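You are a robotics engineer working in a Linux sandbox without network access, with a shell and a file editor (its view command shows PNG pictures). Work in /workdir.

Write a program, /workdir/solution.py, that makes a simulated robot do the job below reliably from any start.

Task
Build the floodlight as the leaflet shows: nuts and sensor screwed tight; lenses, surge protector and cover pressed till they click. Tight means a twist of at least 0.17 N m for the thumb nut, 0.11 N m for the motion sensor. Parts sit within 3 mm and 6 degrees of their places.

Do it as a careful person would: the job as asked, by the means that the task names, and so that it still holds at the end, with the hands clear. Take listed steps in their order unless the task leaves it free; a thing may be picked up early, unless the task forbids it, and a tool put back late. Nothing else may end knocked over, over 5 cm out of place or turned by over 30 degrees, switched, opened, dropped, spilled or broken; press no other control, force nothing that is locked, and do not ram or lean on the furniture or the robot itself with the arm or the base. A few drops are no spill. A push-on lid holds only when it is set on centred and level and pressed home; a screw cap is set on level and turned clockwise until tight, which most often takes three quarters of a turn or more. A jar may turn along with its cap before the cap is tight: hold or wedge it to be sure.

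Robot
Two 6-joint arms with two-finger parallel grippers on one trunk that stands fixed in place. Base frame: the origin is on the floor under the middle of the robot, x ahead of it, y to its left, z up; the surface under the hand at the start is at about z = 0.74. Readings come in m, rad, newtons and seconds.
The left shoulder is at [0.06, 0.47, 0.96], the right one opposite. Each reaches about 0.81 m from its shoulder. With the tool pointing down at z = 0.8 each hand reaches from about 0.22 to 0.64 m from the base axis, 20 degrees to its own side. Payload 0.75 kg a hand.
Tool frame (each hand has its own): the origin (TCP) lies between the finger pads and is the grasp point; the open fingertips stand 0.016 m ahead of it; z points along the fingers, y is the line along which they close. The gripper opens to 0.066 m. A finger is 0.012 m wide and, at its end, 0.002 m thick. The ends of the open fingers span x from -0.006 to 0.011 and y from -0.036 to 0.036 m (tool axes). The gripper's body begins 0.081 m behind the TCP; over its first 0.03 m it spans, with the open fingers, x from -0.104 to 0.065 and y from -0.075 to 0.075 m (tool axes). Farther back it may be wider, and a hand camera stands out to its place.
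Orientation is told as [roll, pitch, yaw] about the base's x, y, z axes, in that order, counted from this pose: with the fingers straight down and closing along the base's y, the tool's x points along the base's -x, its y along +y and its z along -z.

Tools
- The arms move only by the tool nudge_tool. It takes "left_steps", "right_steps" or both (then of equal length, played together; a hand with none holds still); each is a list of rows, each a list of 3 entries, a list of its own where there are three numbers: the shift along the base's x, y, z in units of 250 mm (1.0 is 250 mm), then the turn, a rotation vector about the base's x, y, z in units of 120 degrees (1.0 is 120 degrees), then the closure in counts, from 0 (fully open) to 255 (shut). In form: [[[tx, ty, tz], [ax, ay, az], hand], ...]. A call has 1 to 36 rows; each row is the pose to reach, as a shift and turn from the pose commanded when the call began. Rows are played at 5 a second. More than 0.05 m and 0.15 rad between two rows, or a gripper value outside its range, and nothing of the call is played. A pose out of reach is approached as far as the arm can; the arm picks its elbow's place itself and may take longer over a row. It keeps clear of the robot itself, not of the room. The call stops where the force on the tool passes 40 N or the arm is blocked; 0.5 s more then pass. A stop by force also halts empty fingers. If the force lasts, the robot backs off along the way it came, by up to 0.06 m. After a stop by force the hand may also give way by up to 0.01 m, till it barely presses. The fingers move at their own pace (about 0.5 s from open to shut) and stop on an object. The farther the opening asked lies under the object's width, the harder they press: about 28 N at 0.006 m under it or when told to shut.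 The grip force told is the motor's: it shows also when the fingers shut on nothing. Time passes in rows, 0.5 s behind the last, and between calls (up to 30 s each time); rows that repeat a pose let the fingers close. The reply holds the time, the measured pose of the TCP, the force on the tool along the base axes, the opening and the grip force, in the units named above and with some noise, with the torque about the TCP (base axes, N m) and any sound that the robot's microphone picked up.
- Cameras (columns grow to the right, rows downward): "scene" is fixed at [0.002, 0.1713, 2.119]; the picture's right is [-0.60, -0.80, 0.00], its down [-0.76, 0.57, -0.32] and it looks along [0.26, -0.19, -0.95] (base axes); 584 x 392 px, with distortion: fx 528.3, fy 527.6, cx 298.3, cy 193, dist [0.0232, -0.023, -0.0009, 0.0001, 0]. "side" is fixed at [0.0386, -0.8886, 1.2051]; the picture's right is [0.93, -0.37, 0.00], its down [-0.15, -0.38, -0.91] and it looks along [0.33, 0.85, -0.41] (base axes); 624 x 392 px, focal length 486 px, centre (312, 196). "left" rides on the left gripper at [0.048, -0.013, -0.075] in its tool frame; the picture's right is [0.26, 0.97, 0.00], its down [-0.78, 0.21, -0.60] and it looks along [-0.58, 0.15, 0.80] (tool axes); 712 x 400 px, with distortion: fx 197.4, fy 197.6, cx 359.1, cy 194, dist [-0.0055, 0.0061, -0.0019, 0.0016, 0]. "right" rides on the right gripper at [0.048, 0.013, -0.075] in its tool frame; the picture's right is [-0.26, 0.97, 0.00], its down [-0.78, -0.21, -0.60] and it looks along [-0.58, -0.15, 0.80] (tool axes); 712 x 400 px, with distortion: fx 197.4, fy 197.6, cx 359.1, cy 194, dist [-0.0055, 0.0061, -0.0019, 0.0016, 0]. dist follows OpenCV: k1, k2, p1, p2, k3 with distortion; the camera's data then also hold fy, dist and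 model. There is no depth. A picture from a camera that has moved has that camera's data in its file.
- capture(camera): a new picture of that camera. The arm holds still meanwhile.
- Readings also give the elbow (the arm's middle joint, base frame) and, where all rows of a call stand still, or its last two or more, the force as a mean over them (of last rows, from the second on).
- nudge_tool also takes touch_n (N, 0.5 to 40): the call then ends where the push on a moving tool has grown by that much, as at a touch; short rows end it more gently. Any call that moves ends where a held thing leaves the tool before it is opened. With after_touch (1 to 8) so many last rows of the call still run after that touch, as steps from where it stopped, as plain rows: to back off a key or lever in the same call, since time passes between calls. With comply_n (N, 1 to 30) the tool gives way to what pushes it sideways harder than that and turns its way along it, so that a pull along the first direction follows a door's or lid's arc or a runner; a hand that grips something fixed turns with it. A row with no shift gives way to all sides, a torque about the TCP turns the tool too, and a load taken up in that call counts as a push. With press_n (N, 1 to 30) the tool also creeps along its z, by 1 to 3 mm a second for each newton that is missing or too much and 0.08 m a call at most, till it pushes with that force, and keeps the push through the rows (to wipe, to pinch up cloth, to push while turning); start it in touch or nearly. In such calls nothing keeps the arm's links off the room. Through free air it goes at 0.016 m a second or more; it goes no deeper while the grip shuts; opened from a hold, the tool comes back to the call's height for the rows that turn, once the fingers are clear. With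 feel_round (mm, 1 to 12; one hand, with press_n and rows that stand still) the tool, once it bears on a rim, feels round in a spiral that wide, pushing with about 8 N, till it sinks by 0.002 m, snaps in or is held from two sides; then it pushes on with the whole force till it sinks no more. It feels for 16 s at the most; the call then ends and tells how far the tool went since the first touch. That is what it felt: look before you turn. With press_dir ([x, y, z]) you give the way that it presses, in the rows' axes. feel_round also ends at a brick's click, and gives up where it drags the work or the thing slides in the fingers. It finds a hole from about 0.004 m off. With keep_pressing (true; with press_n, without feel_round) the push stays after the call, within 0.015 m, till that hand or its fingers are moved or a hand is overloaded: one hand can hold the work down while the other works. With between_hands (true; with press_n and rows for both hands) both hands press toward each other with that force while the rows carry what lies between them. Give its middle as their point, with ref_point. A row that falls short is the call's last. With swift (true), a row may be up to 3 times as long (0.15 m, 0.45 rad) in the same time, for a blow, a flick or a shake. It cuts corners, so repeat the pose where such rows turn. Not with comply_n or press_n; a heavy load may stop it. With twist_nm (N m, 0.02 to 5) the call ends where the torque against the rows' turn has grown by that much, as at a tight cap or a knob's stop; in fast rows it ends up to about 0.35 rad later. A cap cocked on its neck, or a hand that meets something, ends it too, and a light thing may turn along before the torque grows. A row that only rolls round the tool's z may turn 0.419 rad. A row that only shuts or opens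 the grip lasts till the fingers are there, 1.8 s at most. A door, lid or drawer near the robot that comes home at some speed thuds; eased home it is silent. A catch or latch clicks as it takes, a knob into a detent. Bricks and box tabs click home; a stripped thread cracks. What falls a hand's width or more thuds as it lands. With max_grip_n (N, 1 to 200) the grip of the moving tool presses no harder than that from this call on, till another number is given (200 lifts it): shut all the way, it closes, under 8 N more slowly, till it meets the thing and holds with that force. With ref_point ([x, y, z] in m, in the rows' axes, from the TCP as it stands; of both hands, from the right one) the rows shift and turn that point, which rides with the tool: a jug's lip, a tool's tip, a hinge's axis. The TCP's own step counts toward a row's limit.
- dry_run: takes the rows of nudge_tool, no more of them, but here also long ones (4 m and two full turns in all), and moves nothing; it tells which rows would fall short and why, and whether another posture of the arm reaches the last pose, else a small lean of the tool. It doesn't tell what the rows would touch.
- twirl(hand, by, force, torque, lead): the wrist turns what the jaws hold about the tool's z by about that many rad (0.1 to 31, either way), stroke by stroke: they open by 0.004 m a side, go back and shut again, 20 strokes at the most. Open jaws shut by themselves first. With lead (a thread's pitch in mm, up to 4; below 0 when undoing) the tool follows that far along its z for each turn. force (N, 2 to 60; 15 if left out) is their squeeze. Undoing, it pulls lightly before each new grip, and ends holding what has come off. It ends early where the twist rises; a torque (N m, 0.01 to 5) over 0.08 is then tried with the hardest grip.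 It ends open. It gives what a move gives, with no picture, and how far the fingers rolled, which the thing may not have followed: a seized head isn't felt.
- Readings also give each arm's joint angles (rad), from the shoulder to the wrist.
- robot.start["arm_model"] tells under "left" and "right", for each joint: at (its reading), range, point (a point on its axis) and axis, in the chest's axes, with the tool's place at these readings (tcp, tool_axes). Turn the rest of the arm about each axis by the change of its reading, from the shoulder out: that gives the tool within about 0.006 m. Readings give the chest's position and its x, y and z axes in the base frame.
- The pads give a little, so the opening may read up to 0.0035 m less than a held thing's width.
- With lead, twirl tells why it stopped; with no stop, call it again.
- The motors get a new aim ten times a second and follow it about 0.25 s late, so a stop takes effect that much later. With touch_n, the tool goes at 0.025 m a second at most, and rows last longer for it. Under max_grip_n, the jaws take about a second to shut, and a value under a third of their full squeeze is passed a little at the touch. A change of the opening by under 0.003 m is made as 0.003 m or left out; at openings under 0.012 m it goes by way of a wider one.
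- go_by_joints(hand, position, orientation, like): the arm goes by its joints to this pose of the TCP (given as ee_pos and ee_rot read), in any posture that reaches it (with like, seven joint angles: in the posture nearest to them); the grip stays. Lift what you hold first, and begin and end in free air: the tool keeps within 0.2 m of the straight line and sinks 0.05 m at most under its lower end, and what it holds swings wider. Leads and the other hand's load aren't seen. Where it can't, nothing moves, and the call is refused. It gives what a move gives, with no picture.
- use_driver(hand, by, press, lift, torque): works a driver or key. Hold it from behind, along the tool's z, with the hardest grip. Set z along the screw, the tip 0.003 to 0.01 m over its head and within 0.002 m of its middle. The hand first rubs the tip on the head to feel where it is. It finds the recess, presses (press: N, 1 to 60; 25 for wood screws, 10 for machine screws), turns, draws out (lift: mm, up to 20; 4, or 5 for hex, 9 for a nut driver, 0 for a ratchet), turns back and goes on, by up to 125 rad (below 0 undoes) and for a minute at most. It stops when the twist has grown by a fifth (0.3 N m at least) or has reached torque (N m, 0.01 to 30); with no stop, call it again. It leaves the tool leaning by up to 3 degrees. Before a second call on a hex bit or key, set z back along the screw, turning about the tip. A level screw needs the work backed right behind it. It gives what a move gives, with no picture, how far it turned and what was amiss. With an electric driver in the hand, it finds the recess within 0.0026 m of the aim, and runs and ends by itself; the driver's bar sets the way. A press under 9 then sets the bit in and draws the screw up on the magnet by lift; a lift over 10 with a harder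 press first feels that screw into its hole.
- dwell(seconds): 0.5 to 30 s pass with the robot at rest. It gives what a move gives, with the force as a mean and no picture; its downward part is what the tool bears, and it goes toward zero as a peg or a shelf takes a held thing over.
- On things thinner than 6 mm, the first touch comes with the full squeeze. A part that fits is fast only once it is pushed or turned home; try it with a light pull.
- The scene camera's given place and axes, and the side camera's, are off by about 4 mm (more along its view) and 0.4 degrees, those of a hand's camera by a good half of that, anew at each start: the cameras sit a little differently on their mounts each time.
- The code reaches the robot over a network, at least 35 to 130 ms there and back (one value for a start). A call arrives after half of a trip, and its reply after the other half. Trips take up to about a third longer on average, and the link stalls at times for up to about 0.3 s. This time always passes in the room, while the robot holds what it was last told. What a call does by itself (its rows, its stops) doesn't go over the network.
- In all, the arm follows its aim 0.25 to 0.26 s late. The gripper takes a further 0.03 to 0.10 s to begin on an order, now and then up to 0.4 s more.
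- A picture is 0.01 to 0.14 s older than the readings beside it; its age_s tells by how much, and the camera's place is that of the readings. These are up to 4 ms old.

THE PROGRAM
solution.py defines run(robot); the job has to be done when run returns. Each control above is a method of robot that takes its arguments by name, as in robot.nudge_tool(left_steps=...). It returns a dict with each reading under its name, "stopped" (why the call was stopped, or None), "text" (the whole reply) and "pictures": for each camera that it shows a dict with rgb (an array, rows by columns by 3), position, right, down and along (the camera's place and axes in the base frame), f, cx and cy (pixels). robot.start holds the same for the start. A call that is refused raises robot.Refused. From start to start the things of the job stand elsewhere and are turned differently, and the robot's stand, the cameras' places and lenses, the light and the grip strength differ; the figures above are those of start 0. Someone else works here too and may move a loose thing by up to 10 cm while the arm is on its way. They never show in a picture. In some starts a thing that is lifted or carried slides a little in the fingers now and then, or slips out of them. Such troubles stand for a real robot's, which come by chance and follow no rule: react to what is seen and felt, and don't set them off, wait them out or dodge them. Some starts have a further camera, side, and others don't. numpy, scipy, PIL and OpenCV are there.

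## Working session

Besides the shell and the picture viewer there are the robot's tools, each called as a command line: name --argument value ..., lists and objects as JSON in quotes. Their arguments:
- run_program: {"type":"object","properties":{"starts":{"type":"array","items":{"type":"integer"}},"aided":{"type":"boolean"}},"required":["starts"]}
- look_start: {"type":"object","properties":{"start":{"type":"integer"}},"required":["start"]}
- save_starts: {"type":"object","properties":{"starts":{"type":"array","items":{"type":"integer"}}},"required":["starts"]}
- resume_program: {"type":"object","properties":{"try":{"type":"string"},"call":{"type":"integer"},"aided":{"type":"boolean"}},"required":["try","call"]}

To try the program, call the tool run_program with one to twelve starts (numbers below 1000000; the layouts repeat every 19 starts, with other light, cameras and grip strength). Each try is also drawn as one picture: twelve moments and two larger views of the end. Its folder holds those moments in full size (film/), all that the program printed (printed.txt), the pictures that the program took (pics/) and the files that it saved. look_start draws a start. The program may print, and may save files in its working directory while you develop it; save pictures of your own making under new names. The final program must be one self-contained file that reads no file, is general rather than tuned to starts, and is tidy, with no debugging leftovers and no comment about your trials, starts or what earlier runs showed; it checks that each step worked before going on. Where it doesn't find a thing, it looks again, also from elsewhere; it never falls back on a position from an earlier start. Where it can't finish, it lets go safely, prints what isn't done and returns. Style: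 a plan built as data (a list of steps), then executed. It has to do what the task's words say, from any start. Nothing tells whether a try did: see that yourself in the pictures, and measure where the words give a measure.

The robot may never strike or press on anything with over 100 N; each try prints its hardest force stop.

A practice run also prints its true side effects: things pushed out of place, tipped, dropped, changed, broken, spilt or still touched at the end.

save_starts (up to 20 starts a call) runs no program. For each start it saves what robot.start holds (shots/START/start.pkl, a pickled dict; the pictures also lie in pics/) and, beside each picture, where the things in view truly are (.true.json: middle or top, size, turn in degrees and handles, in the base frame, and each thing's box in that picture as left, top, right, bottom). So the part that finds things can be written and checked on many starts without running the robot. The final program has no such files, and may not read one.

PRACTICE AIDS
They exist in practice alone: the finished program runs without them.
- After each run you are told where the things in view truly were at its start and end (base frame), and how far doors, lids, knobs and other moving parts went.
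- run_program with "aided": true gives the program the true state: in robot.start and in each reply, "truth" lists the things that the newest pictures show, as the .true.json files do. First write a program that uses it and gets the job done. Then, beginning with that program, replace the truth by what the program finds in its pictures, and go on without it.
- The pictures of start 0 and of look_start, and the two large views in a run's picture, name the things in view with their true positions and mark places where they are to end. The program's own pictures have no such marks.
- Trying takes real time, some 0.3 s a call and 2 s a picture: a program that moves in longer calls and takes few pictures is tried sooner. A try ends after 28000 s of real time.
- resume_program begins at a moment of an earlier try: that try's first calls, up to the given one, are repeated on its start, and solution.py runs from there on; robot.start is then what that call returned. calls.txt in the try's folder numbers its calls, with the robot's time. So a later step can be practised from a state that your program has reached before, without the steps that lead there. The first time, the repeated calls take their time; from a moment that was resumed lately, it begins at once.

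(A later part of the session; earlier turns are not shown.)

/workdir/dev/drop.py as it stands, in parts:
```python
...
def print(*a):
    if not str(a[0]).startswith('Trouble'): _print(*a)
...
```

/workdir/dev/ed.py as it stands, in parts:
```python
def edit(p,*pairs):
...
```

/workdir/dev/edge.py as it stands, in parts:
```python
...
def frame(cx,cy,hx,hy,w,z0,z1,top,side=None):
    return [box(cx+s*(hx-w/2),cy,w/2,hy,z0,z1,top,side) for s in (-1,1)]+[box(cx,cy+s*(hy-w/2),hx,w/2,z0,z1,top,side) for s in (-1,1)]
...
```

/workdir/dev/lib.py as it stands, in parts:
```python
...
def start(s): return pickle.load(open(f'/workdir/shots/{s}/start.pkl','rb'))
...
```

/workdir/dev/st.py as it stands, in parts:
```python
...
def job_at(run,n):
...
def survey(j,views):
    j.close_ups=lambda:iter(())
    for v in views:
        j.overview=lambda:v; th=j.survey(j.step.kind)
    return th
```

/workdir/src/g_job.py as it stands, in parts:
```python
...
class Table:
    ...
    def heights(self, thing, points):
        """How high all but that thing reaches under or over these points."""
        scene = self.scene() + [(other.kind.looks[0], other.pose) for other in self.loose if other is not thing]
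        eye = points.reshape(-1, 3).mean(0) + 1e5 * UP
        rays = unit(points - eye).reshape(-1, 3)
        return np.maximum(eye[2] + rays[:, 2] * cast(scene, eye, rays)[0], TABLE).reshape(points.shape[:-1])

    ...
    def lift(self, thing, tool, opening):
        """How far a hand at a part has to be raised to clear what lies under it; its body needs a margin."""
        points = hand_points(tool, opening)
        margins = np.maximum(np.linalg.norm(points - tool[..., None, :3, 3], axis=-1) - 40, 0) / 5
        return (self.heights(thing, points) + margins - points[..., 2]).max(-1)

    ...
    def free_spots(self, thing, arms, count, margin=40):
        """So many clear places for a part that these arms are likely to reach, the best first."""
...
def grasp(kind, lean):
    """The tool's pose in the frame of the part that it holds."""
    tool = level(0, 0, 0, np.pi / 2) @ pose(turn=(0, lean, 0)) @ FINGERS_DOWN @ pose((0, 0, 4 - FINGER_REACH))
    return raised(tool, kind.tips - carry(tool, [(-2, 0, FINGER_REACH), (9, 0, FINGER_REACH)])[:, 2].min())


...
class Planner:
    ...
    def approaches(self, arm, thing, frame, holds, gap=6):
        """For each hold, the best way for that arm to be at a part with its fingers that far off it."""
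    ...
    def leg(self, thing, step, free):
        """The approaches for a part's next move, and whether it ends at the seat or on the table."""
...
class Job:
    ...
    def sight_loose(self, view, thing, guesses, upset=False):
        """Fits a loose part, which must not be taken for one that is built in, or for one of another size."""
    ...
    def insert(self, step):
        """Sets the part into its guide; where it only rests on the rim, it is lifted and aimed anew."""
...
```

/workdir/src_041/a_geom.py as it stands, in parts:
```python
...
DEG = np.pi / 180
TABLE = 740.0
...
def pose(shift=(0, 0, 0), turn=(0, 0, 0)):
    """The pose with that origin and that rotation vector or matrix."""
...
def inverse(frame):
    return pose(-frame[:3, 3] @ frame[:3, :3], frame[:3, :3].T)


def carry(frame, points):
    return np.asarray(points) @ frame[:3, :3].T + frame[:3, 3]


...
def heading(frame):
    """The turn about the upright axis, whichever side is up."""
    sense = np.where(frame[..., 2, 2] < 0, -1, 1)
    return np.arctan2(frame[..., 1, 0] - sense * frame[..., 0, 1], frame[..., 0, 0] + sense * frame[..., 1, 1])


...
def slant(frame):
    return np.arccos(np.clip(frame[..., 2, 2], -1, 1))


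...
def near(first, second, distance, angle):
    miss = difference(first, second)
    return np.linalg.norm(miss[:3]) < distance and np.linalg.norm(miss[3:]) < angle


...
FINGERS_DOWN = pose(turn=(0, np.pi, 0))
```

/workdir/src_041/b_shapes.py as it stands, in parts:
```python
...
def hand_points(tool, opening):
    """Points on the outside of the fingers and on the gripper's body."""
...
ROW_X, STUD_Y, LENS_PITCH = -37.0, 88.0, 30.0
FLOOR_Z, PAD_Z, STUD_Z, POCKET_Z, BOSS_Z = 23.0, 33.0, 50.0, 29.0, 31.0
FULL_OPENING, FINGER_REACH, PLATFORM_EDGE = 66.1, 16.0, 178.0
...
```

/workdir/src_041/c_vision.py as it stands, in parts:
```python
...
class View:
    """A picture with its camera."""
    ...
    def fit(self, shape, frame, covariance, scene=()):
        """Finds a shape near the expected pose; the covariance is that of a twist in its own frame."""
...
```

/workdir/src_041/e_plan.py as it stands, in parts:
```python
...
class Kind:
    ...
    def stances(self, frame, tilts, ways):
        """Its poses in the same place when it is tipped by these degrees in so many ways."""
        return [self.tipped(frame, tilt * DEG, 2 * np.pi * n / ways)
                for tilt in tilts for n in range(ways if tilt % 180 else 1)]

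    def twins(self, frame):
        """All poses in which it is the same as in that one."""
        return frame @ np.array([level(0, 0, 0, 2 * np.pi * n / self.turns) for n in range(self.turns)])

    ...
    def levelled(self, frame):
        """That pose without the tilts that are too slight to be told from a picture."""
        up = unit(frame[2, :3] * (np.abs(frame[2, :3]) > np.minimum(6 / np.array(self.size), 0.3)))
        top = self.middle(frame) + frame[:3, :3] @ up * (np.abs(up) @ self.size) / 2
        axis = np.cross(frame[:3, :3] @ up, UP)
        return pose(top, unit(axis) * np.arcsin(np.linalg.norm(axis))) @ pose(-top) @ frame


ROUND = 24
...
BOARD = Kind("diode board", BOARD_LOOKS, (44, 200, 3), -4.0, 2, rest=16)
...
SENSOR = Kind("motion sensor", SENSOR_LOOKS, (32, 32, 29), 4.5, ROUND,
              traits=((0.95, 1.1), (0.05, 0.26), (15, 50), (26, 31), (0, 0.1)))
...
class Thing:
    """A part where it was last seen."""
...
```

View /workdir/v/a.png

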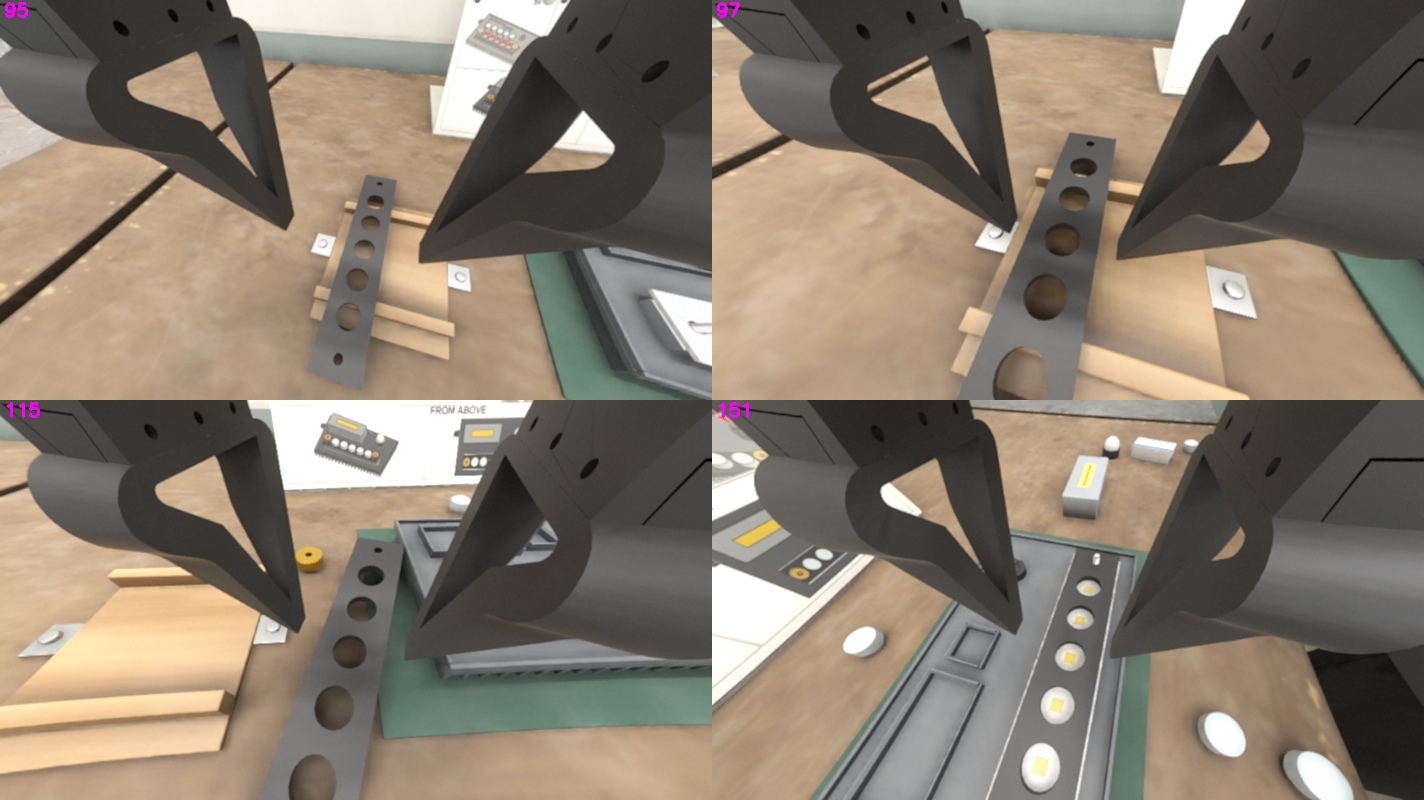

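```bash
cd /workdir && ./lg 041_start132 12 13 ' mv | st | open |fit body' | cut -c1-190 | head -90; echo; ./lg 041_start134 12 13 ' mv | st | open |fit |turn' | cut -c1-190 | head -70
```

```text
1100 1936.8 STEP 12 motion sensor
1103 1942.1 SURVEY 1 of 1 [] body [409.4 98.1 -0.8] []
1103 1942.1 PICK motion sensor [398. -324. 740.] tilt 0 right lean 0 yaw 30.00 cost 0.12
1105 1950.1 fit sensor/0 0.91 [3.5 4.6 -0.4 -0. 0. -0. ]
1105 1950.1 found 0.91 [403.8 -324.7 739.6] slant 0 true [-7.7 -0.3 0.4 0. 41. ]
1107 1951.7 fit sensor/0 0.92 [0.1 -0.1 0.3 -0.1 0. -0. ]
1107 1951.7 found 0.92 [403.8 -324.8 739.9] slant 0 true [-7.7 -0.2 0.1 0. 41. ]
1111 1956.5 PUT [276. 0. 740.] tilt 0
1113 1961.2 DROP at row 11 of 27
1114 1962.0 TROUBLE the right arm has dropped it
1120 1970.2 LANDED ([-31, -247, -11], 127)
1120 1970.2 SURVEY 1 of 1 [] body [409.4 98.1 -0.8] []
1120 1970.2 PICK motion sensor [374. -150. 740.] tilt 0 right lean 0 yaw 30.00 cost 0.80
1122 1978.0 fit sensor/0 0.05 [25.7 19.3 0.3 -0. 0. 0. ]
1122 1978.0 found 0.97 [370.3 -156.2 760.2] slant 121 true [-3.7 -1. 1.3 127. -113. ]
1122 1978.0 PICK motion sensor [370. -156. 760.] tilt 121 right lean 24 yaw 48.26 cost 6.17
1124 1991.4 fit sensor/0 0.97 [-0.2 0. -0.6 -0. 0. -0. ]
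1124 1991.4 found 0.97 [369.8 -156.4 760.5] slant 121 true [-3. -0.8 1. 127. -113. ]
1126 1996.9 fit sensor/0 0.88 [0.3 -0.8 -0.4 -0.1 0.1 0. ]
1126 1996.9 found 0.88 [370. -156.6 761.4] slant 121 true [-3.3 -0.6 0.1 127. -113. ]
1131 2002.3 PUT [444. -262. 756.] tilt 90
1137 2012.3 LEFT 5.93
1140 2016.4 PICK motion sensor [444. -261. 756.] tilt 90 right lean 54 yaw 75.00 cost 13.47
1142 2028.6 fit sensor/0 0.75 [-1.9 6.3 9.8 34.2 7.7 0. ]
1142 2028.6 found 0.81 [444. -271.8 762.8] slant 124 true [-5.6 -0.3 -1.6 126. 107. ]
1142 2028.6 PICK motion sensor [444. -272. 763.] tilt 124 right lean 27 yaw 88.84 cost 7.22
1144 2041.2 fit sensor/0 0.85 [-0.4 0.7 0.5 -0.1 -0. -0. ]
1144 2041.2 found 0.85 [443.7 -272.6 763.1] slant 124 true [-5.4 0.5 -1.9 126. 107. ]
1146 2048.0 fit sensor/0 0.75 [-0.2 -0.3 0.1 -0.2 -0. -0. ]
1146 2048.0 found 0.75 [443.6 -272.5 762.8] slant 124 true [-5.3 0.5 -1.7 126. 107. ]
1150 2052.7 PUT [374. -144. 756.] tilt 90
1155 2061.1 LEFT 7.54
1158 2065.2 PICK motion sensor [373. -146. 756.] tilt 90 right lean 54 yaw 15.00 cost 13.01
1160 2073.7 fit sensor/0 0.20 [-1.9 -11.7 0.2 0. -0. 0. ]
1160 2073.7 found 0.93 [361.1 -148.3 761. ] slant 125 true [-3.2 4.2 1.3 127. 18. ]
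1160 2073.7 PICK motion sensor [361. -148. 761.] tilt 125 right lean 13 yaw 4.51 cost 4.79
1162 2086.9 fit sensor/0 0.76 [-3.8 2.5 -0.6 0. -0.1 0. ]
1162 2086.9 found 0.87 [360. -145.6 763.7] slant 125 true [-2.1 0.6 -1.3 127. 18. ]
1164 2093.3 fit sensor/0 0.82 [0.3 -0.7 0. 0.3 -0.2 0.1]
1164 2093.3 found 0.82 [360.4 -145.9 763.1] slant 125 true [-2.5 0.9 -0.7 127. 18. ]
1168 2098.1 PUT [408. -202. 756.] tilt 90
1173 2106.4 LEFT 8.17
1176 2110.6 PICK motion sensor [410. -200. 756.] tilt 90 right lean 54 yaw 75.00 cost 13.70
1178 2120.5 fit sensor/0 0.79 [6.8 8.1 14.4 39. -6.4 0. ]
1178 2120.5 found 0.79 [418.2 -214.8 762.1] slant 125 true [-5.4 -1. 0.3 127. 100. ]
1178 2120.5 PICK motion sensor [418. -215. 762.] tilt 125 right lean 14 yaw 77.30 cost 3.85
1180 2134.7 fit sensor/0 0.83 [-0.7 1.6 -0.2 -0.1 -0. 0. ]
1180 2134.7 found 0.83 [418.5 -215.7 763.5] slant 126 true [-6.4 0.1 -1.1 127. 100. ]
1182 2141.2 fit sensor/0 0.71 [-1.5 0.6 0.1 -0. -0.4 -0. ]
1182 2141.2 found 0.71 [417. -215.8 763.9] slant 125 true [-4.8 0.2 -1.5 127. 100. ]
1186 2145.9 PUT [408. -202. 756.] tilt 90
1193 2153.6 LEFT 6.67
1196 2157.7 PICK motion sensor [408. -202. 756.] tilt 90 right lean 54 yaw 75.00 cost 13.53
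1198 2166.4 fit sensor/0 0.81 [11.6 9.9 14.4 40.8 -11.1 0. ]
1198 2166.4 found 0.81 [421.4 -216.6 762.6] slant 126 true [-5.5 -1.6 -0.2 127. 134. ]
1198 2166.4 PICK motion sensor [421. -217. 763.] tilt 126 right lean 29 yaw 73.40 cost 8.08
1200 2178.9 fit sensor/0 0.81 [-0.2 1.1 1. -0.1 -0. -0. ]
1200 2178.9 found 0.81 [422.1 -218.5 762.9] slant 126 true [-7.1 0.5 -0.4 127. 134. ]
1202 2185.6 fit sensor/0 0.62 [-2.5 0.5 0.4 -0.1 -0.3 0. ]
1202 2185.6 found 0.62 [419.6 -218.2 763. ] slant 126 true [-4.5 0.3 -0.6 127. 134. ]
1206 2190.1 PUT [374. -144. 756.] tilt 90
1211 2198.2 LEFT 7.31
1214 2202.2 PICK motion sensor [376. -145. 756.] tilt 90 right lean 54 yaw 15.00 cost 14.05
1216 2212.4 fit sensor/0 0.24 [9.1 -17.6 0.4 0. 0. 0. ]
1216 2212.4 found 0.91 [357.4 -160.6 760.9] slant 125 true [-2.9 0.9 1.4 127. 68. ]
1216 2212.4 PICK motion sensor [357. -161. 761.] tilt 125 right lean 30 yaw -14.34 cost 9.13
1218 2228.8 fit sensor/0 0.81 [-0.3 0.9 -0.7 -0.1 -0. -0. ]
1218 2228.8 found 0.81 [357.4 -160.5 762.1] slant 125 true [-2.9 0.9 0.2 127. 68. ]
1220 2235.4 fit sensor/0 0.72 [-0.1 -0.2 -0.1 -0.2 -0.1 -0. ]
1220 2235.4 found 0.72 [357.7 -160.5 762. ] slant 125 true [-3.2 0.8 0.2 127. 68. ]
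1226 2242.0 PUT [408. -202. 756.] tilt 90
1233 2252.7 LEFT 5.79
1236 2256.7 PICK motion sensor [409. -201. 756.] tilt 90 right lean 54 yaw 75.00 cost 14.19
1238 2267.3 fit sensor/0 0.85 [-1.4 3. 6.9 18.5 -0.1 -0. ]
1238 2267.3 found 0.85 [408. -207.4 759.3] slant 108 true [-4.7 0.2 -0.8 110. 171. ]
1238 2267.3 PICK motion sensor [408. -207. 759.] tilt 108 right lean 10 yaw 85.75 cost 3.69
1240 2281.7 fit sensor/0 0.82 [-0.8 1.5 0.7 -0.1 -0.1 -0. ]
1240 2281.7 found 0.82 [407.3 -208.6 760.4] slant 108 true [-4.1 1.3 -2. 110. 171. ]
1242 2288.9 fit sensor/0 0.75 [-0. -1.4 -0.1 -0.1 -0.2 0. ]
1242 2288.9 found 0.75 [407.3 -208.1 759.1] slant 108 true [-4.1 0.8 -0.7 110. 171. ]
1246 2293.6 PUT [374. -144. 756.] tilt 90
1252 2302.7 LEFT 5.65
1255 2306.8 TROUBLE the motion sensor doesn't get to a place from where it can be built in
1261 2314.9 SURVEY 1 of 1 [] body [409.4 98.1 -0.8] []
1261 2314.9 PICK motion sensor [346. -144. 740.] tilt 0 right lean 0 yaw 60.00 cost 0.39
1263 2322.6 fit sensor/0 0.43 [2.2 -1.6 -0.2 0. -0. -0. ]
1263 2322.6 found 0.90 [360.1 -146.4 764.1] slant 124 true [-2.1 1.4 -1.9 127. 83. ]
1263 2322.6 PICK motion sensor [360. -146. 764.] tilt 124 right lean 12 yaw -2.76 cost 4.71
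1265 2335.8 fit sensor/0 0.86 [-1.1 0.7 0.2 0.1 -0. -0. ]
1265 2335.8 found 0.86 [359.6 -144.8 764.5] slant 124 true [-1.6 -0.5 -2.3 127. 83. ]

1047 1798.5 STEP 12 motion sensor
1050 1803.8 SURVEY 1 of 1 [] body [423. 93.8 -1. ] []
1050 1803.8 PICK motion sensor [238. -78. 740.] tilt 0 left lean 8 yaw 195.00 cost 8.21
1052 1814.3 found 0.92 [240. -83.1 740.8] slant 0 true [-1.9 4.1 -0.8 0. 114. ]
1054 1815.7 found 0.95 [239.8 -83. 741.6] slant 0 true [-1.7 3.9 -1.6 0. 114. ]
1062 1828.3 DROP at row 17 of 29
1063 1829.2 TROUBLE the left arm has dropped it
1069 1838.2 LANDED ([-58, -193, -12], 127)
1069 1838.2 SURVEY 1 of 1 [] body [423. 93.8 -1. ] []
1069 1838.2 PICK motion sensor [362. -96. 740.] tilt 0 right lean 0 yaw 30.00 cost 1.14
1071 1846.2 found 0.85 [362.1 -109.8 761.9] slant 122 true [0.4 -0.5 -0.2 127. 159. ]
1071 1846.2 PICK motion sensor [362. -110. 762.] tilt 122 left lean 29 yaw -72.04 cost 8.30
1075 1865.7 found 0.72 [366.4 -111.2 761.9] slant 122 true [-4. 0.8 -0.2 127. 159. ]
1077 1872.7 found 0.75 [366.1 -111.2 762.5] slant 122 true [-3.7 0.9 -0.7 127. 159. ]
1082 1878.5 PUT [552. 370. 756.] tilt 90
1088 1890.6 LEFT 4.51
1091 1894.9 PICK motion sensor [553. 370. 756.] tilt 90 left lean 40 yaw 75.00 cost 10.40
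1093 1906.2 found 0.99 [547.8 380.8 759.9] slant 122 true [7.8 -3.1 0.8 126. 135. ]
1093 1906.2 PICK motion sensor [548. 381. 760.] tilt 122 left lean 28 yaw 107.09 cost 8.98
1095 1917.8 found 1.00 [550.4 380.6 758.7] slant 122 true [4. -2.9 2. 126. 135. ]
1097 1925.6 found 0.99 [550.4 380.6 758.2] slant 122 true [4.1 -2.9 2.5 126. 135. ]
1104 1933.1 PUT [276. 86. 756.] tilt 90
1110 1947.3 LEFT 5.51
1113 1951.4 PICK motion sensor [274. 86. 756.] tilt 90 left lean 40 yaw 255.00 cost 15.93
1115 1960.0 found 0.98 [259.9 72.1 762.5] slant 124 true [-0.6 2.5 -0.5 127. -111. ]
1115 1960.0 PICK motion sensor [260. 72. 762.] tilt 124 left lean 16 yaw -48.37 cost 4.56
1117 1975.8 found 1.00 [262.9 73.6 760.7] slant 124 true [-4.8 0.1 1.5 127. -111. ]
1119 1982.6 found 0.88 [260. 71.7 760.2] slant 124 true [-1.9 1.9 1.9 127. -111. ]
1125 1989.5 PUT [276. 86. 756.] tilt 90
1130 1996.3 LEFT 8.85
1133 2000.7 PICK motion sensor [272. 88. 756.] tilt 90 left lean 40 yaw 255.00 cost 13.97
1135 2009.8 found 1.00 [274. 80.1 762.5] slant 123 true [-0.4 3. -0.6 127. -160. ]
1135 2009.8 PICK motion sensor [274. 80. 763.] tilt 123 left lean 26 yaw -88.21 cost 6.73
1137 2022.5 found 0.97 [275.7 79.9 761.5] slant 123 true [-2.6 3.2 0.4 127. -160. ]
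1139 2028.2 found 0.96 [274.7 79.7 761.7] slant 123 true [-1.5 3.4 0.2 127. -160. ]
1143 2033.1 PUT [276. 86. 756.] tilt 90
1148 2039.3 LEFT 8.33
1151 2043.7 PICK motion sensor [273. 89. 756.] tilt 90 left lean 40 yaw 255.00 cost 13.96
1153 2051.1 found 1.00 [272.7 77.2 761.9] slant 123 true [1.7 2.9 0. 127. -160. ]
1153 2051.1 PICK motion sensor [273. 77. 762.] tilt 123 left lean 29 yaw -80.99 cost 7.65
1155 2062.3 found 0.94 [275.6 76.9 761.6] slant 123 true [-1.1 3.1 0.3 127. -160. ]
1157 2067.6 found 0.94 [275.3 77. 761.6] slant 123 true [-0.9 3.1 0.3 127. -160. ]
1165 2076.1 PUT [276. 86. 756.] tilt 90
1171 2083.3 LEFT 8.50
1174 2087.6 PICK motion sensor [274. 89. 756.] tilt 90 left lean 40 yaw 255.00 cost 13.65
1176 2095.9 found 1.00 [272.1 79.2 762.5] slant 123 true [-0.5 2.8 -0.6 127. -166. ]
1176 2095.9 PICK motion sensor [272. 79. 762.] tilt 123 left lean 10 yaw -84.62 cost 3.83
1178 2110.2 found 0.99 [273. 78.5 761.1] slant 123 true [-1.1 3.6 0.7 127. -166. ]
1180 2115.7 found 1.00 [273.4 78.7 761. ] slant 123 true [-1.5 3.4 0.9 127. -166. ]
1184 2120.8 PUT [276. 86. 756.] tilt 90
1191 2128.7 LEFT 4.55
1194 2132.8 PICK motion sensor [277. 86. 756.] tilt 90 left lean 37 yaw 270.00 cost 10.78
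1196 2141.3 found 0.99 [271.2 75.6 762.1] slant 123 true [-0.5 3.4 -1.3 126. -175. ]
1196 2141.3 PICK motion sensor [271. 76. 762.] tilt 123 left lean 11 yaw -73.92 cost 3.69
1198 2153.9 found 0.99 [273. 75.6 760.6] slant 123 true [-2.8 3.2 0.2 126. -175. ]
1200 2159.7 found 0.97 [271.9 75.2 760.6] slant 123 true [-1.7 3.6 0.2 126. -175. ]
1208 2168.0 PUT [276. 86. 756.] tilt 90
1213 2174.6 LEFT 4.99
1216 2178.7 TROUBLE the motion sensor doesn't get to a place from where it can be built in
1222 2188.3 SURVEY 1 of 1 [] body [423. 93.8 -1. ] []
1222 2188.3 PICK motion sensor [276. 68. 740.] tilt 0 left lean 8 yaw -0.00 cost 3.28
1224 2195.8 found 0.96 [277.5 78.3 763.3] slant 124 true [-0.7 2.6 -1.2 127. 172. ]
1224 2195.8 PICK motion sensor [278. 78. 763.] tilt 124 left lean 26 yaw 266.04 cost 6.65
1226 2209.7 found 0.98 [278. 77.9 761.3] slant 124 true [-1.1 3. 0.8 127. 172. ]
1228 2214.9 found 0.94 [278.4 77.9 761.5] slant 124 true [-1.5 3.1 0.6 127. 172. ]
1232 2219.9 PUT [276. 86. 756.] tilt 90
1239 2227.7 LEFT 4.63
1242 2231.8 PICK motion sensor [276. 86. 756.] tilt 90 left lean 37 yaw 270.00 cost 10.56
1244 2239.7 found 1.00 [276.3 74.3 762.1] slant 123 true [-0.9 2.8 -0.2 127. 173. ]
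1244 2239.7 PICK motion sensor [276. 74. 762.] tilt 123 right lean 26 yaw 92.78 cost 6.52
```

```bash
cd /workdir; cat dev/st.py; cat dev/ed.py; cat build.py
```

```text
"""rebuild a Job as of a logged call"""
from lib import *
class R: pass
def job_at(run,n):
    L=pickle.load(open(f'/workdir/runs/{run}/log.pkl','rb')); r=R(); r.start=L[0]['o']; j=Job(r); t=j.table
    l=[l for l in L if l['kind']=='state' and l['n']<n][-1]; S=l['state']
    for a,s in zip(j.arms,S['arms']): vars(a).update(s)
    t.body=Thing(BODY,S['body']); t.mat=Thing(MAT,S['mat']); t.leaflet=S['leaflet'] is not None and Thing(LEAFLET,S['leaflet']) or None; t.rack=Thing(RACK,S['rack'])
    for i in S['done']: t.build_in(PLAN[i],PLAN[i].kind.looks[0])
    j.step=PLAN[l['step']]
    sc=[c for c in L if c['kind']=='call' and 'scene' in c['o']['pictures'] and l['n']<c['n']<=n]
    return j,[View(c['o']['pictures']['scene']) for c in sc],L
def survey(j,views):
    j.close_ups=lambda:iter(())
    for v in views:
        j.overview=lambda:v; th=j.survey(j.step.kind)
    return th
def edit(p,*pairs):
    import glob
    p=glob.glob('/workdir/src/'+p+'*')[0] if '/' not in p else p
    s=open(p).read()
    for pair in pairs:
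        if len(pair)==3:
            a,z,b=pair; assert s.count(a)==1,(p,a,s.count(a)); i=s.index(a); j=s.index(z,i); s=s[:i]+b+s[j:]
        else:
            a,b=pair; assert s.count(a)==1,(p,a,s.count(a)); s=s.replace(a,b)
    open(p,'w').write(s)
"""build.py [final] | [until=N] [from=RUN:STEP] [extra=FILE]"""
import sys,glob,pickle
o=dict((a.split('=')+[1])[:2] for a in sys.argv[1:])
s=''.join(open(f).read() for f in sorted(glob.glob('/workdir/src/*.py')))
if 'final' not in o:
    res=None
    if 'from' in o:
        run,step=o['from'].split(':'); d=glob.glob(f'/workdir/runs/{run}*')[0]
        L=pickle.load(open(d+'/log.pkl','rb')); off=int(open(d+'/calls.txt').read().strip().split('\n')[-1].split()[0])-max(l.get('n',0) for l in L)
        l=[l for l in L if l['kind']=='state' and l['step']==int(step)][0]; res=pickle.dumps(l['state']); print('resume',d,'at call',l['n']+off)
    s+=open('/workdir/dev/hooks.py').read()+f"RESUME={res!r}\nUNTIL={o.get('until',99)}\nONLY=[{o.get('only','')}]\n"
    if 'extra' in o: s+=open(o['extra']).read()
open('/workdir/solution.py','w').write(s); compile(s,'s','exec')
```

```bash
cd /workdir/dev && cat > /tmp/e1.py <<'EOF'
import sys; sys.path.insert(0,'/workdir/dev')
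from ed import edit
edit('b',('''    """Points on the outside of the fingers and on the gripper's body."""
''','''    """Points on the gripper's body, on the outside of the fingers, and all over the way that their tips close."""
'''),
('''    housing = [(65''','''    tips = [(-3 + 0.56 * n, opening / 2 + 3 - 1.6 * (n % 6), FINGER_REACH) for n in range(24)]
    housing = [(65'''),
("in fingers + housing for","in fingers + tips + housing for"))
edit('e',('''
    def mismatch(''','''    tilts: tuple = (0, 90, 180)     # the degrees at which it may be set down on the way to being upright again

    def mismatch('''),
('''SENSOR_LOOKS, (32, 32, 29), 4.5, ROUND,
''','''SENSOR_LOOKS, (32, 32, 29), 4.5, ROUND, tilts=(0, 25, 35),
'''))
edit('g',("kind.stances(spot, (0, 90, 180), 4)","kind.stances(spot, kind.tilts, 4)"),
('''    def route(self''','''    def suits(self, approach, thing):
        """Whether an approach is about as good as it seemed before the part was seen from close by."""
        return self.approaches(approach.arm, thing, thing.pose, [approach.hold])[0].cost < approach.cost + 20

    def route(self'''),
("            if not near(fit.pose, start.frame, 12, 10 * DEG):","            if not (near(fit.pose, start.frame, 12, 10 * DEG) and self.planner.suits(start, thing)):"))
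EOF
python3 /tmp/e1.py; cat lib.py | head -20
cat > t8.py <<'EOF'
from st import *
import time
for run,n in [(a.split(':')[0],int(a.split(':')[1])) for a in sys.argv[1:]]:
    j,views,L=job_at(run,n); th=survey(j,views)
    f=[l for l in L if l['kind']=='fit' and l['n']==n and l['shape']!='body'][-1]
    if th.kind is SENSOR:
        c=[l for l in L if l['kind']=='call' and l['n']==n][0]; name=c['kw']['camera']; j.arm=j.arms[name=='right']; v=View(c['o']['pictures'][name]); v.pose=f['cam']
        th.pose=j.sight_loose(v,th,[(f['frame'],f['cov'])],True).pose
    else: th.pose=th.kind.levelled(f['pose'])
    j.table.body.pose=f['body']
    t=time.time()
    try:
        s,e,last=j.planner.leg(th,j.step,True)
        print(run,n,th.kind.name,'tilt %.0f'%(slant(th.pose)/DEG),s.arm.name,'hold',s.hold[:3,3].round(),'lean %.0f -> %.0f'%(slant(s.frame@s.hold@FINGERS_DOWN)/DEG,slant(e.frame@e.hold@FINGERS_DOWN)/DEG),'cost %.1f %.1f'%(s.cost,e.cost),'lift %.1f %.1f'%(j.table.lift(th,s.frame@s.hold,th.kind.size[0]+13),j.table.lift(th,e.frame@e.hold,th.kind.size[0]+13)),'to',e.frame[:3,3].round(),'tilt %.0f'%(slant(e.frame)/DEG),last,'%.1fs'%(time.time()-t))
    except Trouble as x: print(run,n,x)
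EOF
cd /workdir && python3 build.py && cd dev && python3 t8.py 041_start130:54 041_start130:84 041_start135:54 041_start135:77 041_start140:52 041_start132:1122 041_start132:1142 041_start132:1160 041_start132:1178 041_start134:1071 041_start134:1093 041_start134:1115 041_start134:1135
```

```text
import glob,sys,pickle,json,os
sys.path.insert(0,'/workdir/dev')
for _f in sorted(glob.glob('/workdir/src/*.py')): exec(compile(open(_f).read(),_f,'exec'),globals())
from mont import grid,caps
np.set_printoptions(suppress=True,linewidth=200,precision=2)
def draw(view,items,scene=(),sc=2,crop=None,gamma=.8):
    im=cv2.resize((255*(view.rgb/255)**gamma).astype(np.uint8)[:,:,::-1],None,fx=sc,fy=sc,interpolation=cv2.INTER_CUBIC)
    for i,(sh,fr) in enumerate(items):
        e=view.edges(sh,fr,[x for j,x in enumerate(items) if j!=i]+list(scene))
        if not len(e.points): continue
        off,st=view.measure(e,2)
        for (x,y),r,s in zip(e.pixels,off,st): cv2.circle(im,(int((x+.5)*sc),int((y+.5)*sc)),1,(0,255,0) if abs(r)<.8 and s>4 else (0,0,255),-1)
    if crop is not None:
        x,y,w,h=crop; x=int(np.clip(x-w/2,0,view.rgb.shape[1]-w)); y=int(np.clip(y-h/2,0,view.rgb.shape[0]-h)); im=im[int(y*sc):int((y+h)*sc),int(x*sc):int((x+w)*sc)]
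    return np.ascontiguousarray(im[::-1,::-1])
def start(s): return pickle.load(open(f'/workdir/shots/{s}/start.pkl','rb'))
def truth(s):
    seen={}
    for f in glob.glob(f'/workdir/shots/{s}/pics/*.true.json'):
        for t in json.load(open(f))['things']: seen[t['name'],tuple(t['centre'])]=t
041_start130 54 diode board tilt 0 right hold [ 0.  3. 12.] lean 16 -> 16 cost 15.7 8.8 lift 3.5 -5.7 to [391. -67. 773.] tilt 0 True 2.2s
041_start130 84 diode board tilt 0 right hold [-0. -0. 12.] lean 0 -> 0 cost 11.4 4.6 lift 3.2 -6.0 to [387. -74. 773.] tilt 0 True 1.6s
041_start135 54 diode board tilt 11 left hold [ 0.  1. 12.] lean 11 -> 4 cost 101.2 5.4 lift 7.1 -5.9 to [387.  99. 773.] tilt 0 True 1.7s
041_start135 77 diode board tilt 10 left hold [-0. -4. 14.] lean 24 -> 22 cost 43.6 9.2 lift 3.9 -5.6 to [387.  98. 773.] tilt 0 True 1.6s
041_start140 52 no hand can take the diode board to its seat
041_start132 1122 motion sensor tilt 121 right hold [ -0. -12.  12.] lean 41 -> 49 cost 14.3 11.4 lift -4.4 -4.0 to [ 324. -152.  749.] tilt 35 False 38.1s
041_start132 1142 motion sensor tilt 124 right hold [ -0. -12.  12.] lean 42 -> 49 cost 11.8 11.4 lift -9.5 -4.0 to [ 324. -152.  749.] tilt 35 False 33.3s
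041_start132 1160 motion sensor tilt 125 right hold [ 0. 13.  5.] lean 45 -> 48 cost 10.5 59.3 lift -4.8 9.8 to [ 332. -144.  749.] tilt 35 False 34.7s
041_start132 1178 motion sensor tilt 126 right hold [ -0. -12.  12.] lean 46 -> 49 cost 34.2 11.4 lift 6.4 -4.0 to [ 324. -152.  749.] tilt 35 False 36.6s
041_start134 1071 motion sensor tilt 122 right hold [ -0. -12.  12.] lean 42 -> 53 cost 24.4 12.2 lift 4.0 -0.6 to [276. -44. 749.] tilt 35 False 47.3s
041_start134 1093 motion sensor tilt 122 left hold [ -0. -12.  12.] lean 40 -> 49 cost 10.8 12.1 lift -9.4 -4.0 to [552. 320. 749.] tilt 35 False 56.3s
041_start134 1115 motion sensor tilt 124 right hold [ -0. -12.  12.] lean 41 -> 53 cost 13.2 12.2 lift -9.2 -0.6 to [276. -44. 749.] tilt 35 False 41.6s
041_start134 1135 motion sensor tilt 123 left hold [ -0. -12.  12.] lean 41 -> 49 cost 13.7 12.1 lift -10.5 -4.0 to [552. 320. 749.] tilt 35 False 39.2s
```

```bash
cd /workdir/dev && cat > t9.py <<'EOF'
from st import *
for run,n,m in [('041_start130',54,76),('041_start130',84,99),('041_start130',107,121),('041_start135',54,66),('041_start135',77,90)]:
    j,views,L=job_at(run,n)
    f=[l for l in L if l['kind']=='fit' and l['n']==n and l['shape']!='body'][-1]
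    p=[l for l in L if l['kind']=='play' and l['n']==m][-1]
    print(run,n,'stud in tool',carry(inverse(p['tool'])@f['body'],(ROW_X,STUD_Y,STUD_Z)),'tips in body',carry(inverse(f['body'])@p['tool'],[(3.5,25,16),(3.5,-25,16)]).round(1).tolist())
EOF
python3 t9.py
```

```text
041_start130 54 stud in tool [ 3.45 27.63  0.75] tips in body [[-38.2, 85.5, 34.8], [-64.3, 42.9, 35.2]]
041_start130 84 stud in tool [ 1.63 24.85  1.87] tips in body [[-36.7, 88.0, 35.7], [-63.4, 45.7, 35.8]]
041_start130 107 stud in tool [ 3.99 22.9   0.69] tips in body [[-35.4, 89.6, 34.7], [-62.6, 47.6, 34.4]]
041_start135 54 stud in tool [ 52.38 -33.79  -4.93] tips in body [[20.3, 39.2, 25.3], [-28.7, 37.0, 34.6]]
041_start135 77 stud in tool [ 63.02 -33.66  12.21] tips in body [[21.1, 30.7, 31.7], [-28.1, 29.1, 40.6]]
```

```bash
cd /workdir && sed -n 1,143p src/b_shapes.py
```

```text
# ------------------------------------------------------------------------------------------ shapes

def line_samples(start, end, step):
    start, end = np.array(start, float), np.array(end, float)
    count = int(np.linalg.norm(end - start) / step + 0.5)
    shares = (np.arange(count)[:, None] + 0.5) / max(count, 1)
    return start + shares * (end - start), np.tile(unit(end - start), (count, 1))


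def circle_samples(centre, radius, height, step):
    angles = np.linspace(0, 2 * np.pi, max(6, int(2 * np.pi * radius / step)), endpoint=False)
    cos, sin = np.cos(angles), np.sin(angles)
    return np.c_[centre + radius * np.c_[cos, sin], np.full(len(cos), height)], np.c_[-sin, cos, 0 * cos]


def slab_span(eye, rays, low, high):
    """Where rays enter and leave the room between parallel planes."""
    first, second = (low - eye) / rays, (high - eye) / rays
    return np.minimum(first, second), np.maximum(first, second)


def tube_span(eye, rays, centre, radius):
    """Where rays enter and leave an endless upright tube."""
    offset = eye[:2] - centre
    square, linear = (rays[:, :2] ** 2).sum(1), rays[:, :2] @ offset
    under_root = linear ** 2 - square * (offset @ offset - radius ** 2)
    root = np.sqrt(np.maximum(under_root, 0))
    return np.where(under_root > 0, (-linear - root) / square, np.inf), (root - linear) / square


class Block:
    """An upright box (two half sizes) or cylinder (a radius), with its rough colours and its holes."""

    def __init__(self, centre, half, heights, top, side=None, holes=()):
        self.centre, self.half = np.array(centre, float), np.array(half, float)
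        self.low, self.high = heights
        self.top = np.ones(3) * top
        self.side = self.top / 2 if side is None else np.ones(3) * side
        self.holes = holes

    def moved(self, x, y, z):
        holes = [(np.add(centre, (x, y)), radius) for centre, radius in self.holes]
        return Block(self.centre + (x, y), self.half, (self.low + z, self.high + z), self.top, self.side, holes)

    def cast(self, eye, rays, up):
        """The depth and the colour at which each ray meets the block, which is lit from above."""
        lid, floor = slab_span(eye[2], rays[:, 2], self.low, self.high)
        if self.half.ndim:
            near, far = slab_span(eye[:2], rays[:, :2], self.centre - self.half, self.centre + self.half)
            near, far = near.max(1), far.min(1)
        else:
            near, far = tube_span(eye, rays, self.centre, self.half)
        depth, on_top = np.maximum(near, lid), lid >= near
        depth[(depth > np.minimum(far, floor)) | (depth < 0)] = np.inf
        for centre, radius in self.holes:
            near, far = tube_span(eye, rays, np.array(centre), radius)
            inside = on_top & (near < lid) & (lid < far)
            depth[inside] = np.where(far < floor, far, np.inf)[inside]
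            on_top &= ~inside
        light = on_top * np.sign(eye[2] - self.low) * up[2]
        if abs(up[2]) < 0.9:
            outward = (eye[:2] + np.minimum(depth, 1e6)[:, None] * rays[:, :2] - self.centre) / self.half
            light += ~on_top * ((np.trunc(1.001 * outward) if self.half.ndim else outward) @ up[:2])
        return depth, self.side + np.clip(light, 0, 1)[:, None] * (self.top - self.side)

    def curves(self, eye, step):
        """Points and tangents on all that may show as an edge from the eye."""
        if self.half.ndim:
            corners = self.centre + self.half * [(1, 1), (-1, 1), (-1, -1), (1, -1)]
        else:
            offset = eye[:2] - self.centre
            opening = np.arccos(min(1.0, self.half / np.linalg.norm(offset)))
            angles = np.arctan2(offset[1], offset[0]) + np.array([-opening, opening])
            corners = self.centre + self.half * np.c_[np.cos(angles), np.sin(angles)]
        for corner in corners:
            yield line_samples((*corner, self.low), (*corner, self.high), step)
        for height in (self.high, self.low) if self.high - self.low > 1 else (self.high,):
            for centre, radius in self.holes:
                yield circle_samples(centre, radius, height, step)
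            if self.half.ndim:
                for start, end in zip(corners, np.roll(corners, 1, 0)):
                    yield line_samples((*start, height), (*end, height), step)
            else:
                yield circle_samples(self.centre, self.half, height, step)


class Hull:
    """The convex hull of some corners: it hides what lies behind it, but has no edges to be fitted."""

    def __init__(self, corners, colour):
        self.planes, self.colour = ConvexHull(corners).equations, np.ones(3) * colour

    def cast(self, eye, rays, up):
        slopes = rays @ self.planes[:, :3].T + 1e-9
        depths = -(self.planes[:, :3] @ eye + self.planes[:, 3]) / slopes
        near, far = np.where(slopes < 0, depths, 0).max(1), np.where(slopes > 0, depths, np.inf).min(1)
        return np.where(near < far, near, np.inf), np.tile(self.colour, (len(rays), 1))

    def curves(self, eye, step):
        return ()


def cast(scene, eye, rays):
    """The depth and the colour that a scene, a list of (shape, pose) pairs, has along each ray."""
    depth, colour = np.full(len(rays), np.inf), np.tile(WOOD, (len(rays), 1))
    for shape, frame in scene:
        local_eye, local_rays = carry(inverse(frame), eye), rays @ frame[:3, :3] + 1e-12
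        for solid in shape:
            own_depth, own_colour = solid.cast(local_eye, local_rays, frame[2, :3])
            nearer = own_depth < depth
            depth[nearer], colour[nearer] = own_depth[nearer], own_colour[nearer]
    return depth, colour


def walls(centre, half, thickness, heights):
    """The four walls of a rim or a pocket."""
    (x, y), (depth, width), inset = centre, half, thickness / 2
    return [block for sign in (-1, 1) for block in (
        Block((x + sign * (depth - inset), y), (inset, width), heights, 135, 55),
        Block((x, y + sign * (width - inset)), (depth, inset), heights, 135, 55))]


def dome(radius, base, top, colour, layers):
    """Half an ellipsoid as a stack of discs."""
    angles = np.arange(1, layers + 1) / (layers + 1) * np.pi / 2
    return [Block((0, 0), radius * np.cos(a), (base, base + (top - base) * np.sin(a)), colour, colour)
            for a in angles]


def finger_corners(opening):
    """The corners of each finger in the tool's frame."""
    corners = [(x, y, 17) for x in (-2.5, 11) for y in (-0.7, 3.5)]
    corners += [(-14.5, -0.7, -56), (-14.5, 30, -56), (25, -0.7, -40), (26, 30, -40)]
    return [(np.array(corners) + (0, opening / 2, 0)) * (1, side, 1) for side in (-1, 1)]


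def finger_shape(opening):
    """Both fingers and their roots in the tool's frame."""
    outline = (-15, -53), (-15, -90), (33, -90), (33, -48), (26, -39)
    roots = [[(x, side * (y + opening / 2), z) for x, z in outline for y in (-0.7, 48)] for side in (-1, 1)]
    return [Hull(corners, 42) for corners in finger_corners(opening) + roots]
```

```bash
cd /workdir/dev && cat > t9.py <<'EOF'
from st import *
for run,n,m in [('041_start130',54,76),('041_start130',84,99)]:
    j,views,L=job_at(run,n)
    f=[l for l in L if l['kind']=='fit' and l['n']==n and l['shape']!='body'][-1]
    j.table.body.pose=f['body']; th=Thing(BOARD,BOARD.levelled(f['pose']))
    for fr in BOARD.twins(th.pose):
        tool=fr@grasp(BOARD,0)
        print(carry(inverse(tool)@f['body'],(ROW_X,STUD_Y,STUD_Z)),j.table.lift(th,tool,57))
        P=hand_points(tool,57); print((j.table.heights(th,P)-TABLE).round()[36:84])
    print(j.table.heights(th,carry(f['body'],[(ROW_X+d,STUD_Y,0) for d in range(-5,6)]))-TABLE)
EOF
python3 t9.py
```

```text
[ 3.79 27.21 -4.24] 19.244828356244057
[23. 33. 23. 33. 23. 33. 23. 33. 23. 33. 23. 33. 23. 33. 23. 33. 23. 49. 23. 49. 23. 49. 23. 33. 23. 33. 23. 49. 23. 49. 23. 49. 23. 33. 23. 33. 23. 33. 23. 33. 23. 33. 23. 33. 23. 33. 23. 33.]
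[ -3.79 -27.21  -4.24] 19.244828356229164
[33. 23. 33. 23. 49. 23. 49. 23. 33. 23. 33. 23. 33. 23. 33. 23. 33. 23. 33. 23. 33. 23. 33. 23. 33. 23. 33. 23. 33. 23. 33. 23. 33. 23. 33. 23. 33. 23. 33. 23. 33. 23. 33. 23. 33. 23. 33. 33.]
[33. 33. 33. 49. 49. 49. 49. 49. 33. 33. 33.]
[ 4.13 25.04 -4.23] 19.229296391479124
[23. 33. 23. 33. 23. 33. 23. 33. 23. 33. 23. 33. 23. 33. 23. 33. 23. 33. 23. 49. 23. 49. 23. 49. 23. 33. 23. 33. 23. 33. 23. 49. 23. 49. 23. 49. 23. 33. 23. 33. 23. 33. 23. 33. 23. 33. 23. 33.]
[ -4.13 -25.04  -4.23] 3.229296391464004
[33. 23. 33. 23. 33. 23. 33. 23. 33. 23. 33. 23. 33. 23. 33. 23. 33. 23. 33. 23. 33. 23. 33. 23. 33. 23. 33. 23. 33. 23. 33. 23. 33. 23. 33. 23. 33. 23. 33. 23. 33. 23. 33. 23. 33. 33. 33. 33.]
[33. 33. 33. 49. 49. 49. 49. 49. 33. 33. 33.]
```

```bash
cd /workdir/dev && python3 - <<'EOF'
import sys; sys.path.insert(0,'/workdir/dev')
from ed import edit
edit('b',('''    housing = [(65''','''    tips += [(x, opening / 2 + y, FINGER_REACH - 8) for x in (-6, 14) for y in (-4, 0)]
    housing = [(65'''))
edit('e',("tilts=(0, 25, 35)","tilts=(0, 35)"))
EOF
cat > t9.py <<'EOF'
from st import *
for run,n in [('041_start135',54),('041_start135',77),('041_start130',54),('041_start130',84),('041_start140',52)]:
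    j,views,L=job_at(run,n); th=survey(j,views)
    f=[l for l in L if l['kind']=='fit' and l['n']==n and l['shape']!='body'][-1]
    j.table.body.pose=f['body']; th.pose=BOARD.levelled(f['pose'])
    print(run,n,'spots',[(s[:2,3].round().tolist(),round(heading(s)/DEG)) for s in j.table.free_spots(th,j.arms,10)])
    for sh in (-80,-60,-30,0,30,60,80):
        h=pose((0,sh,0))@grasp(BOARD,0)
        print('  ',sh,carry(inverse(f['body'])@th.pose,[(22,sh,0),(-22,sh,0)]).round(1).tolist(),'lift %.1f'%j.table.lift(th,th.pose@h,56),[round(j.planner.approaches(a,th,th.pose,[h])[0].cost,1) for a in j.arms])
EOF
python3 t9.py
```

```text
041_start135 54 spots [([276.0, -300.0], 0), ([552.0, 60.0], 0), ([252.0, 288.0], 0), ([312.0, -228.0], 90), ([300.0, -324.0], 0), ([552.0, 96.0], 0), ([252.0, -324.0], 0), ([348.0, -228.0], 90), ([276.0, -348.0], 0), ([552.0, 132.0], 0)]
   -80 [[-30.0, 112.4, 34.1], [13.2, 114.5, 25.9]] lift 6.7 [np.float64(17.1), np.float64(inf)]
   -60 [[-29.0, 92.4, 34.1], [14.1, 94.5, 25.9]] lift 17.8 [np.float64(13.1), np.float64(inf)]
   -30 [[-27.6, 62.5, 34.1], [15.6, 64.5, 25.9]] lift 7.8 [np.float64(103.7), np.float64(inf)]
   0 [[-26.2, 32.5, 34.1], [17.0, 34.6, 25.9]] lift 8.6 [np.float64(111.1), np.float64(inf)]
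   30 [[-24.7, 2.5, 34.1], [18.5, 4.6, 25.9]] lift 8.4 [np.float64(108.3), np.float64(inf)]
   60 [[-23.3, -27.4, 34.1], [19.9, -25.4, 25.9]] lift 2.7 [np.float64(7.8), np.float64(inf)]
   80 [[-22.3, -47.4, 34.1], [20.9, -45.3, 25.9]] lift 2.7 [np.float64(11.7), np.float64(inf)]
041_start135 77 spots [([276.0, -300.0], 0), ([552.0, 60.0], 0), ([252.0, 288.0], 0), ([312.0, -228.0], 90), ([300.0, -324.0], 0), ([552.0, 96.0], 0), ([252.0, -324.0], 0), ([348.0, -228.0], 90), ([276.0, -348.0], 0), ([312.0, -312.0], 45)]
   -80 [[-28.7, 107.2, 33.9], [14.6, 108.6, 26.1]] lift 8.4 [np.float64(39.0), np.float64(inf)]
   -60 [[-28.0, 87.2, 33.9], [15.2, 88.6, 26.1]] lift 18.0 [np.float64(33.6), np.float64(inf)]
   -30 [[-27.1, 57.3, 33.9], [16.2, 58.6, 26.1]] lift 7.3 [np.float64(120.0), np.float64(inf)]
   0 [[-26.2, 27.3, 33.9], [17.1, 28.6, 26.1]] lift 7.6 [np.float64(122.3), np.float64(inf)]
   30 [[-25.3, -2.7, 33.9], [18.0, -1.4, 26.1]] lift 8.1 [np.float64(124.6), np.float64(inf)]
   60 [[-24.3, -32.7, 33.9], [19.0, -31.4, 26.1]] lift 2.9 [np.float64(28.3), np.float64(inf)]
   80 [[-23.7, -52.7, 33.9], [19.6, -51.3, 26.1]] lift 2.9 [np.float64(33.0), np.float64(inf)]
041_start130 54 spots [([300.0, -168.0], 0), ([240.0, 216.0], 0), ([240.0, 252.0], 0), ([240.0, 288.0], 0), ([552.0, 204.0], 0), ([552.0, 132.0], 0), ([552.0, 240.0], 0), ([240.0, 324.0], 0), ([336.0, 384.0], 90), ([552.0, 168.0], 0)]
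   -80 [[-127.7, 86.1, 33.8], [-104.6, 123.6, 33.8]] lift -26.8 [np.float64(0.9), np.float64(4.4)]
   -60 [[-110.7, 75.6, 33.8], [-87.6, 113.1, 33.8]] lift -18.7 [np.float64(3.1), np.float64(6.4)]
   -30 [[-85.1, 59.9, 33.8], [-62.0, 97.3, 33.8]] lift -6.8 [np.float64(3.4), np.float64(6.2)]
   0 [[-59.6, 44.1, 33.8], [-36.5, 81.6, 33.8]] lift 19.2 [np.float64(inf), np.float64(inf)]
   30 [[-34.1, 28.4, 33.8], [-11.0, 65.8, 33.8]] lift 3.2 [np.float64(15.8), np.float64(11.2)]
   60 [[-8.5, 12.6, 33.8], [14.6, 50.1, 33.8]] lift 3.2 [np.float64(10.1), np.float64(6.0)]
   80 [[8.5, 2.1, 33.8], [31.6, 39.6, 33.8]] lift -6.8 [np.float64(7.7), np.float64(3.8)]
041_start130 84 spots [([300.0, -168.0], 0), ([240.0, 216.0], 0), ([240.0, 252.0], 0), ([240.0, 288.0], 0), ([552.0, 204.0], 0), ([552.0, 132.0], 0), ([552.0, 240.0], 0), ([240.0, 324.0], 0), ([336.0, 384.0], 90), ([552.0, 168.0], 0)]
   -80 [[-126.3, 88.8, 33.8], [-102.7, 126.0, 33.8]] lift -29.8 [np.float64(1.0), np.float64(4.2)]
   -60 [[-109.4, 78.1, 33.8], [-85.8, 115.3, 33.8]] lift -18.7 [np.float64(3.2), np.float64(6.2)]
   -30 [[-84.0, 62.1, 33.8], [-60.5, 99.3, 33.8]] lift -6.8 [np.float64(3.5), np.float64(6.0)]
   0 [[-58.7, 46.0, 33.8], [-35.1, 83.2, 33.8]] lift 19.2 [np.float64(143.9), np.float64(139.3)]
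   30 [[-33.3, 30.0, 33.8], [-9.8, 67.2, 33.8]] lift 3.2 [np.float64(15.5), np.float64(10.9)]
   60 [[-8.0, 14.0, 33.8], [15.6, 51.1, 33.8]] lift -0.8 [np.float64(9.9), np.float64(5.6)]
   80 [[8.9, 3.3, 33.8], [32.5, 40.4, 33.8]] lift -6.8 [np.float64(7.5), np.float64(3.7)]
041_start140 52 spots [([552.0, -84.0], 0), ([240.0, 264.0], 0), ([240.0, 300.0], 0), ([324.0, -276.0], 0), ([300.0, -300.0], 45), ([324.0, -324.0], 0), ([312.0, -312.0], 90), ([240.0, 336.0], 0), ([552.0, 264.0], 0), ([336.0, -360.0], 0)]
   -80 [[-36.2, -74.4, 51.7], [-69.3, -74.5, 22.8]] lift 13.2 [np.float64(inf), np.float64(inf)]
   -60 [[-36.2, -54.4, 51.7], [-69.4, -54.5, 22.8]] lift 13.2 [np.float64(inf), np.float64(inf)]
   -30 [[-36.3, -24.4, 51.7], [-69.4, -24.5, 22.8]] lift 13.2 [np.float64(inf), np.float64(inf)]
   0 [[-36.3, 5.6, 51.7], [-69.5, 5.5, 22.8]] lift 13.2 [np.float64(inf), np.float64(inf)]
   30 [[-36.4, 35.6, 51.7], [-69.6, 35.5, 22.8]] lift 13.2 [np.float64(inf), np.float64(inf)]
   60 [[-36.4, 65.6, 51.7], [-69.6, 65.5, 22.8]] lift 13.2 [np.float64(inf), np.float64(inf)]
   80 [[-36.5, 85.6, 51.7], [-69.6, 85.5, 22.8]] lift 13.2 [np.float64(inf), np.float64(inf)]
```

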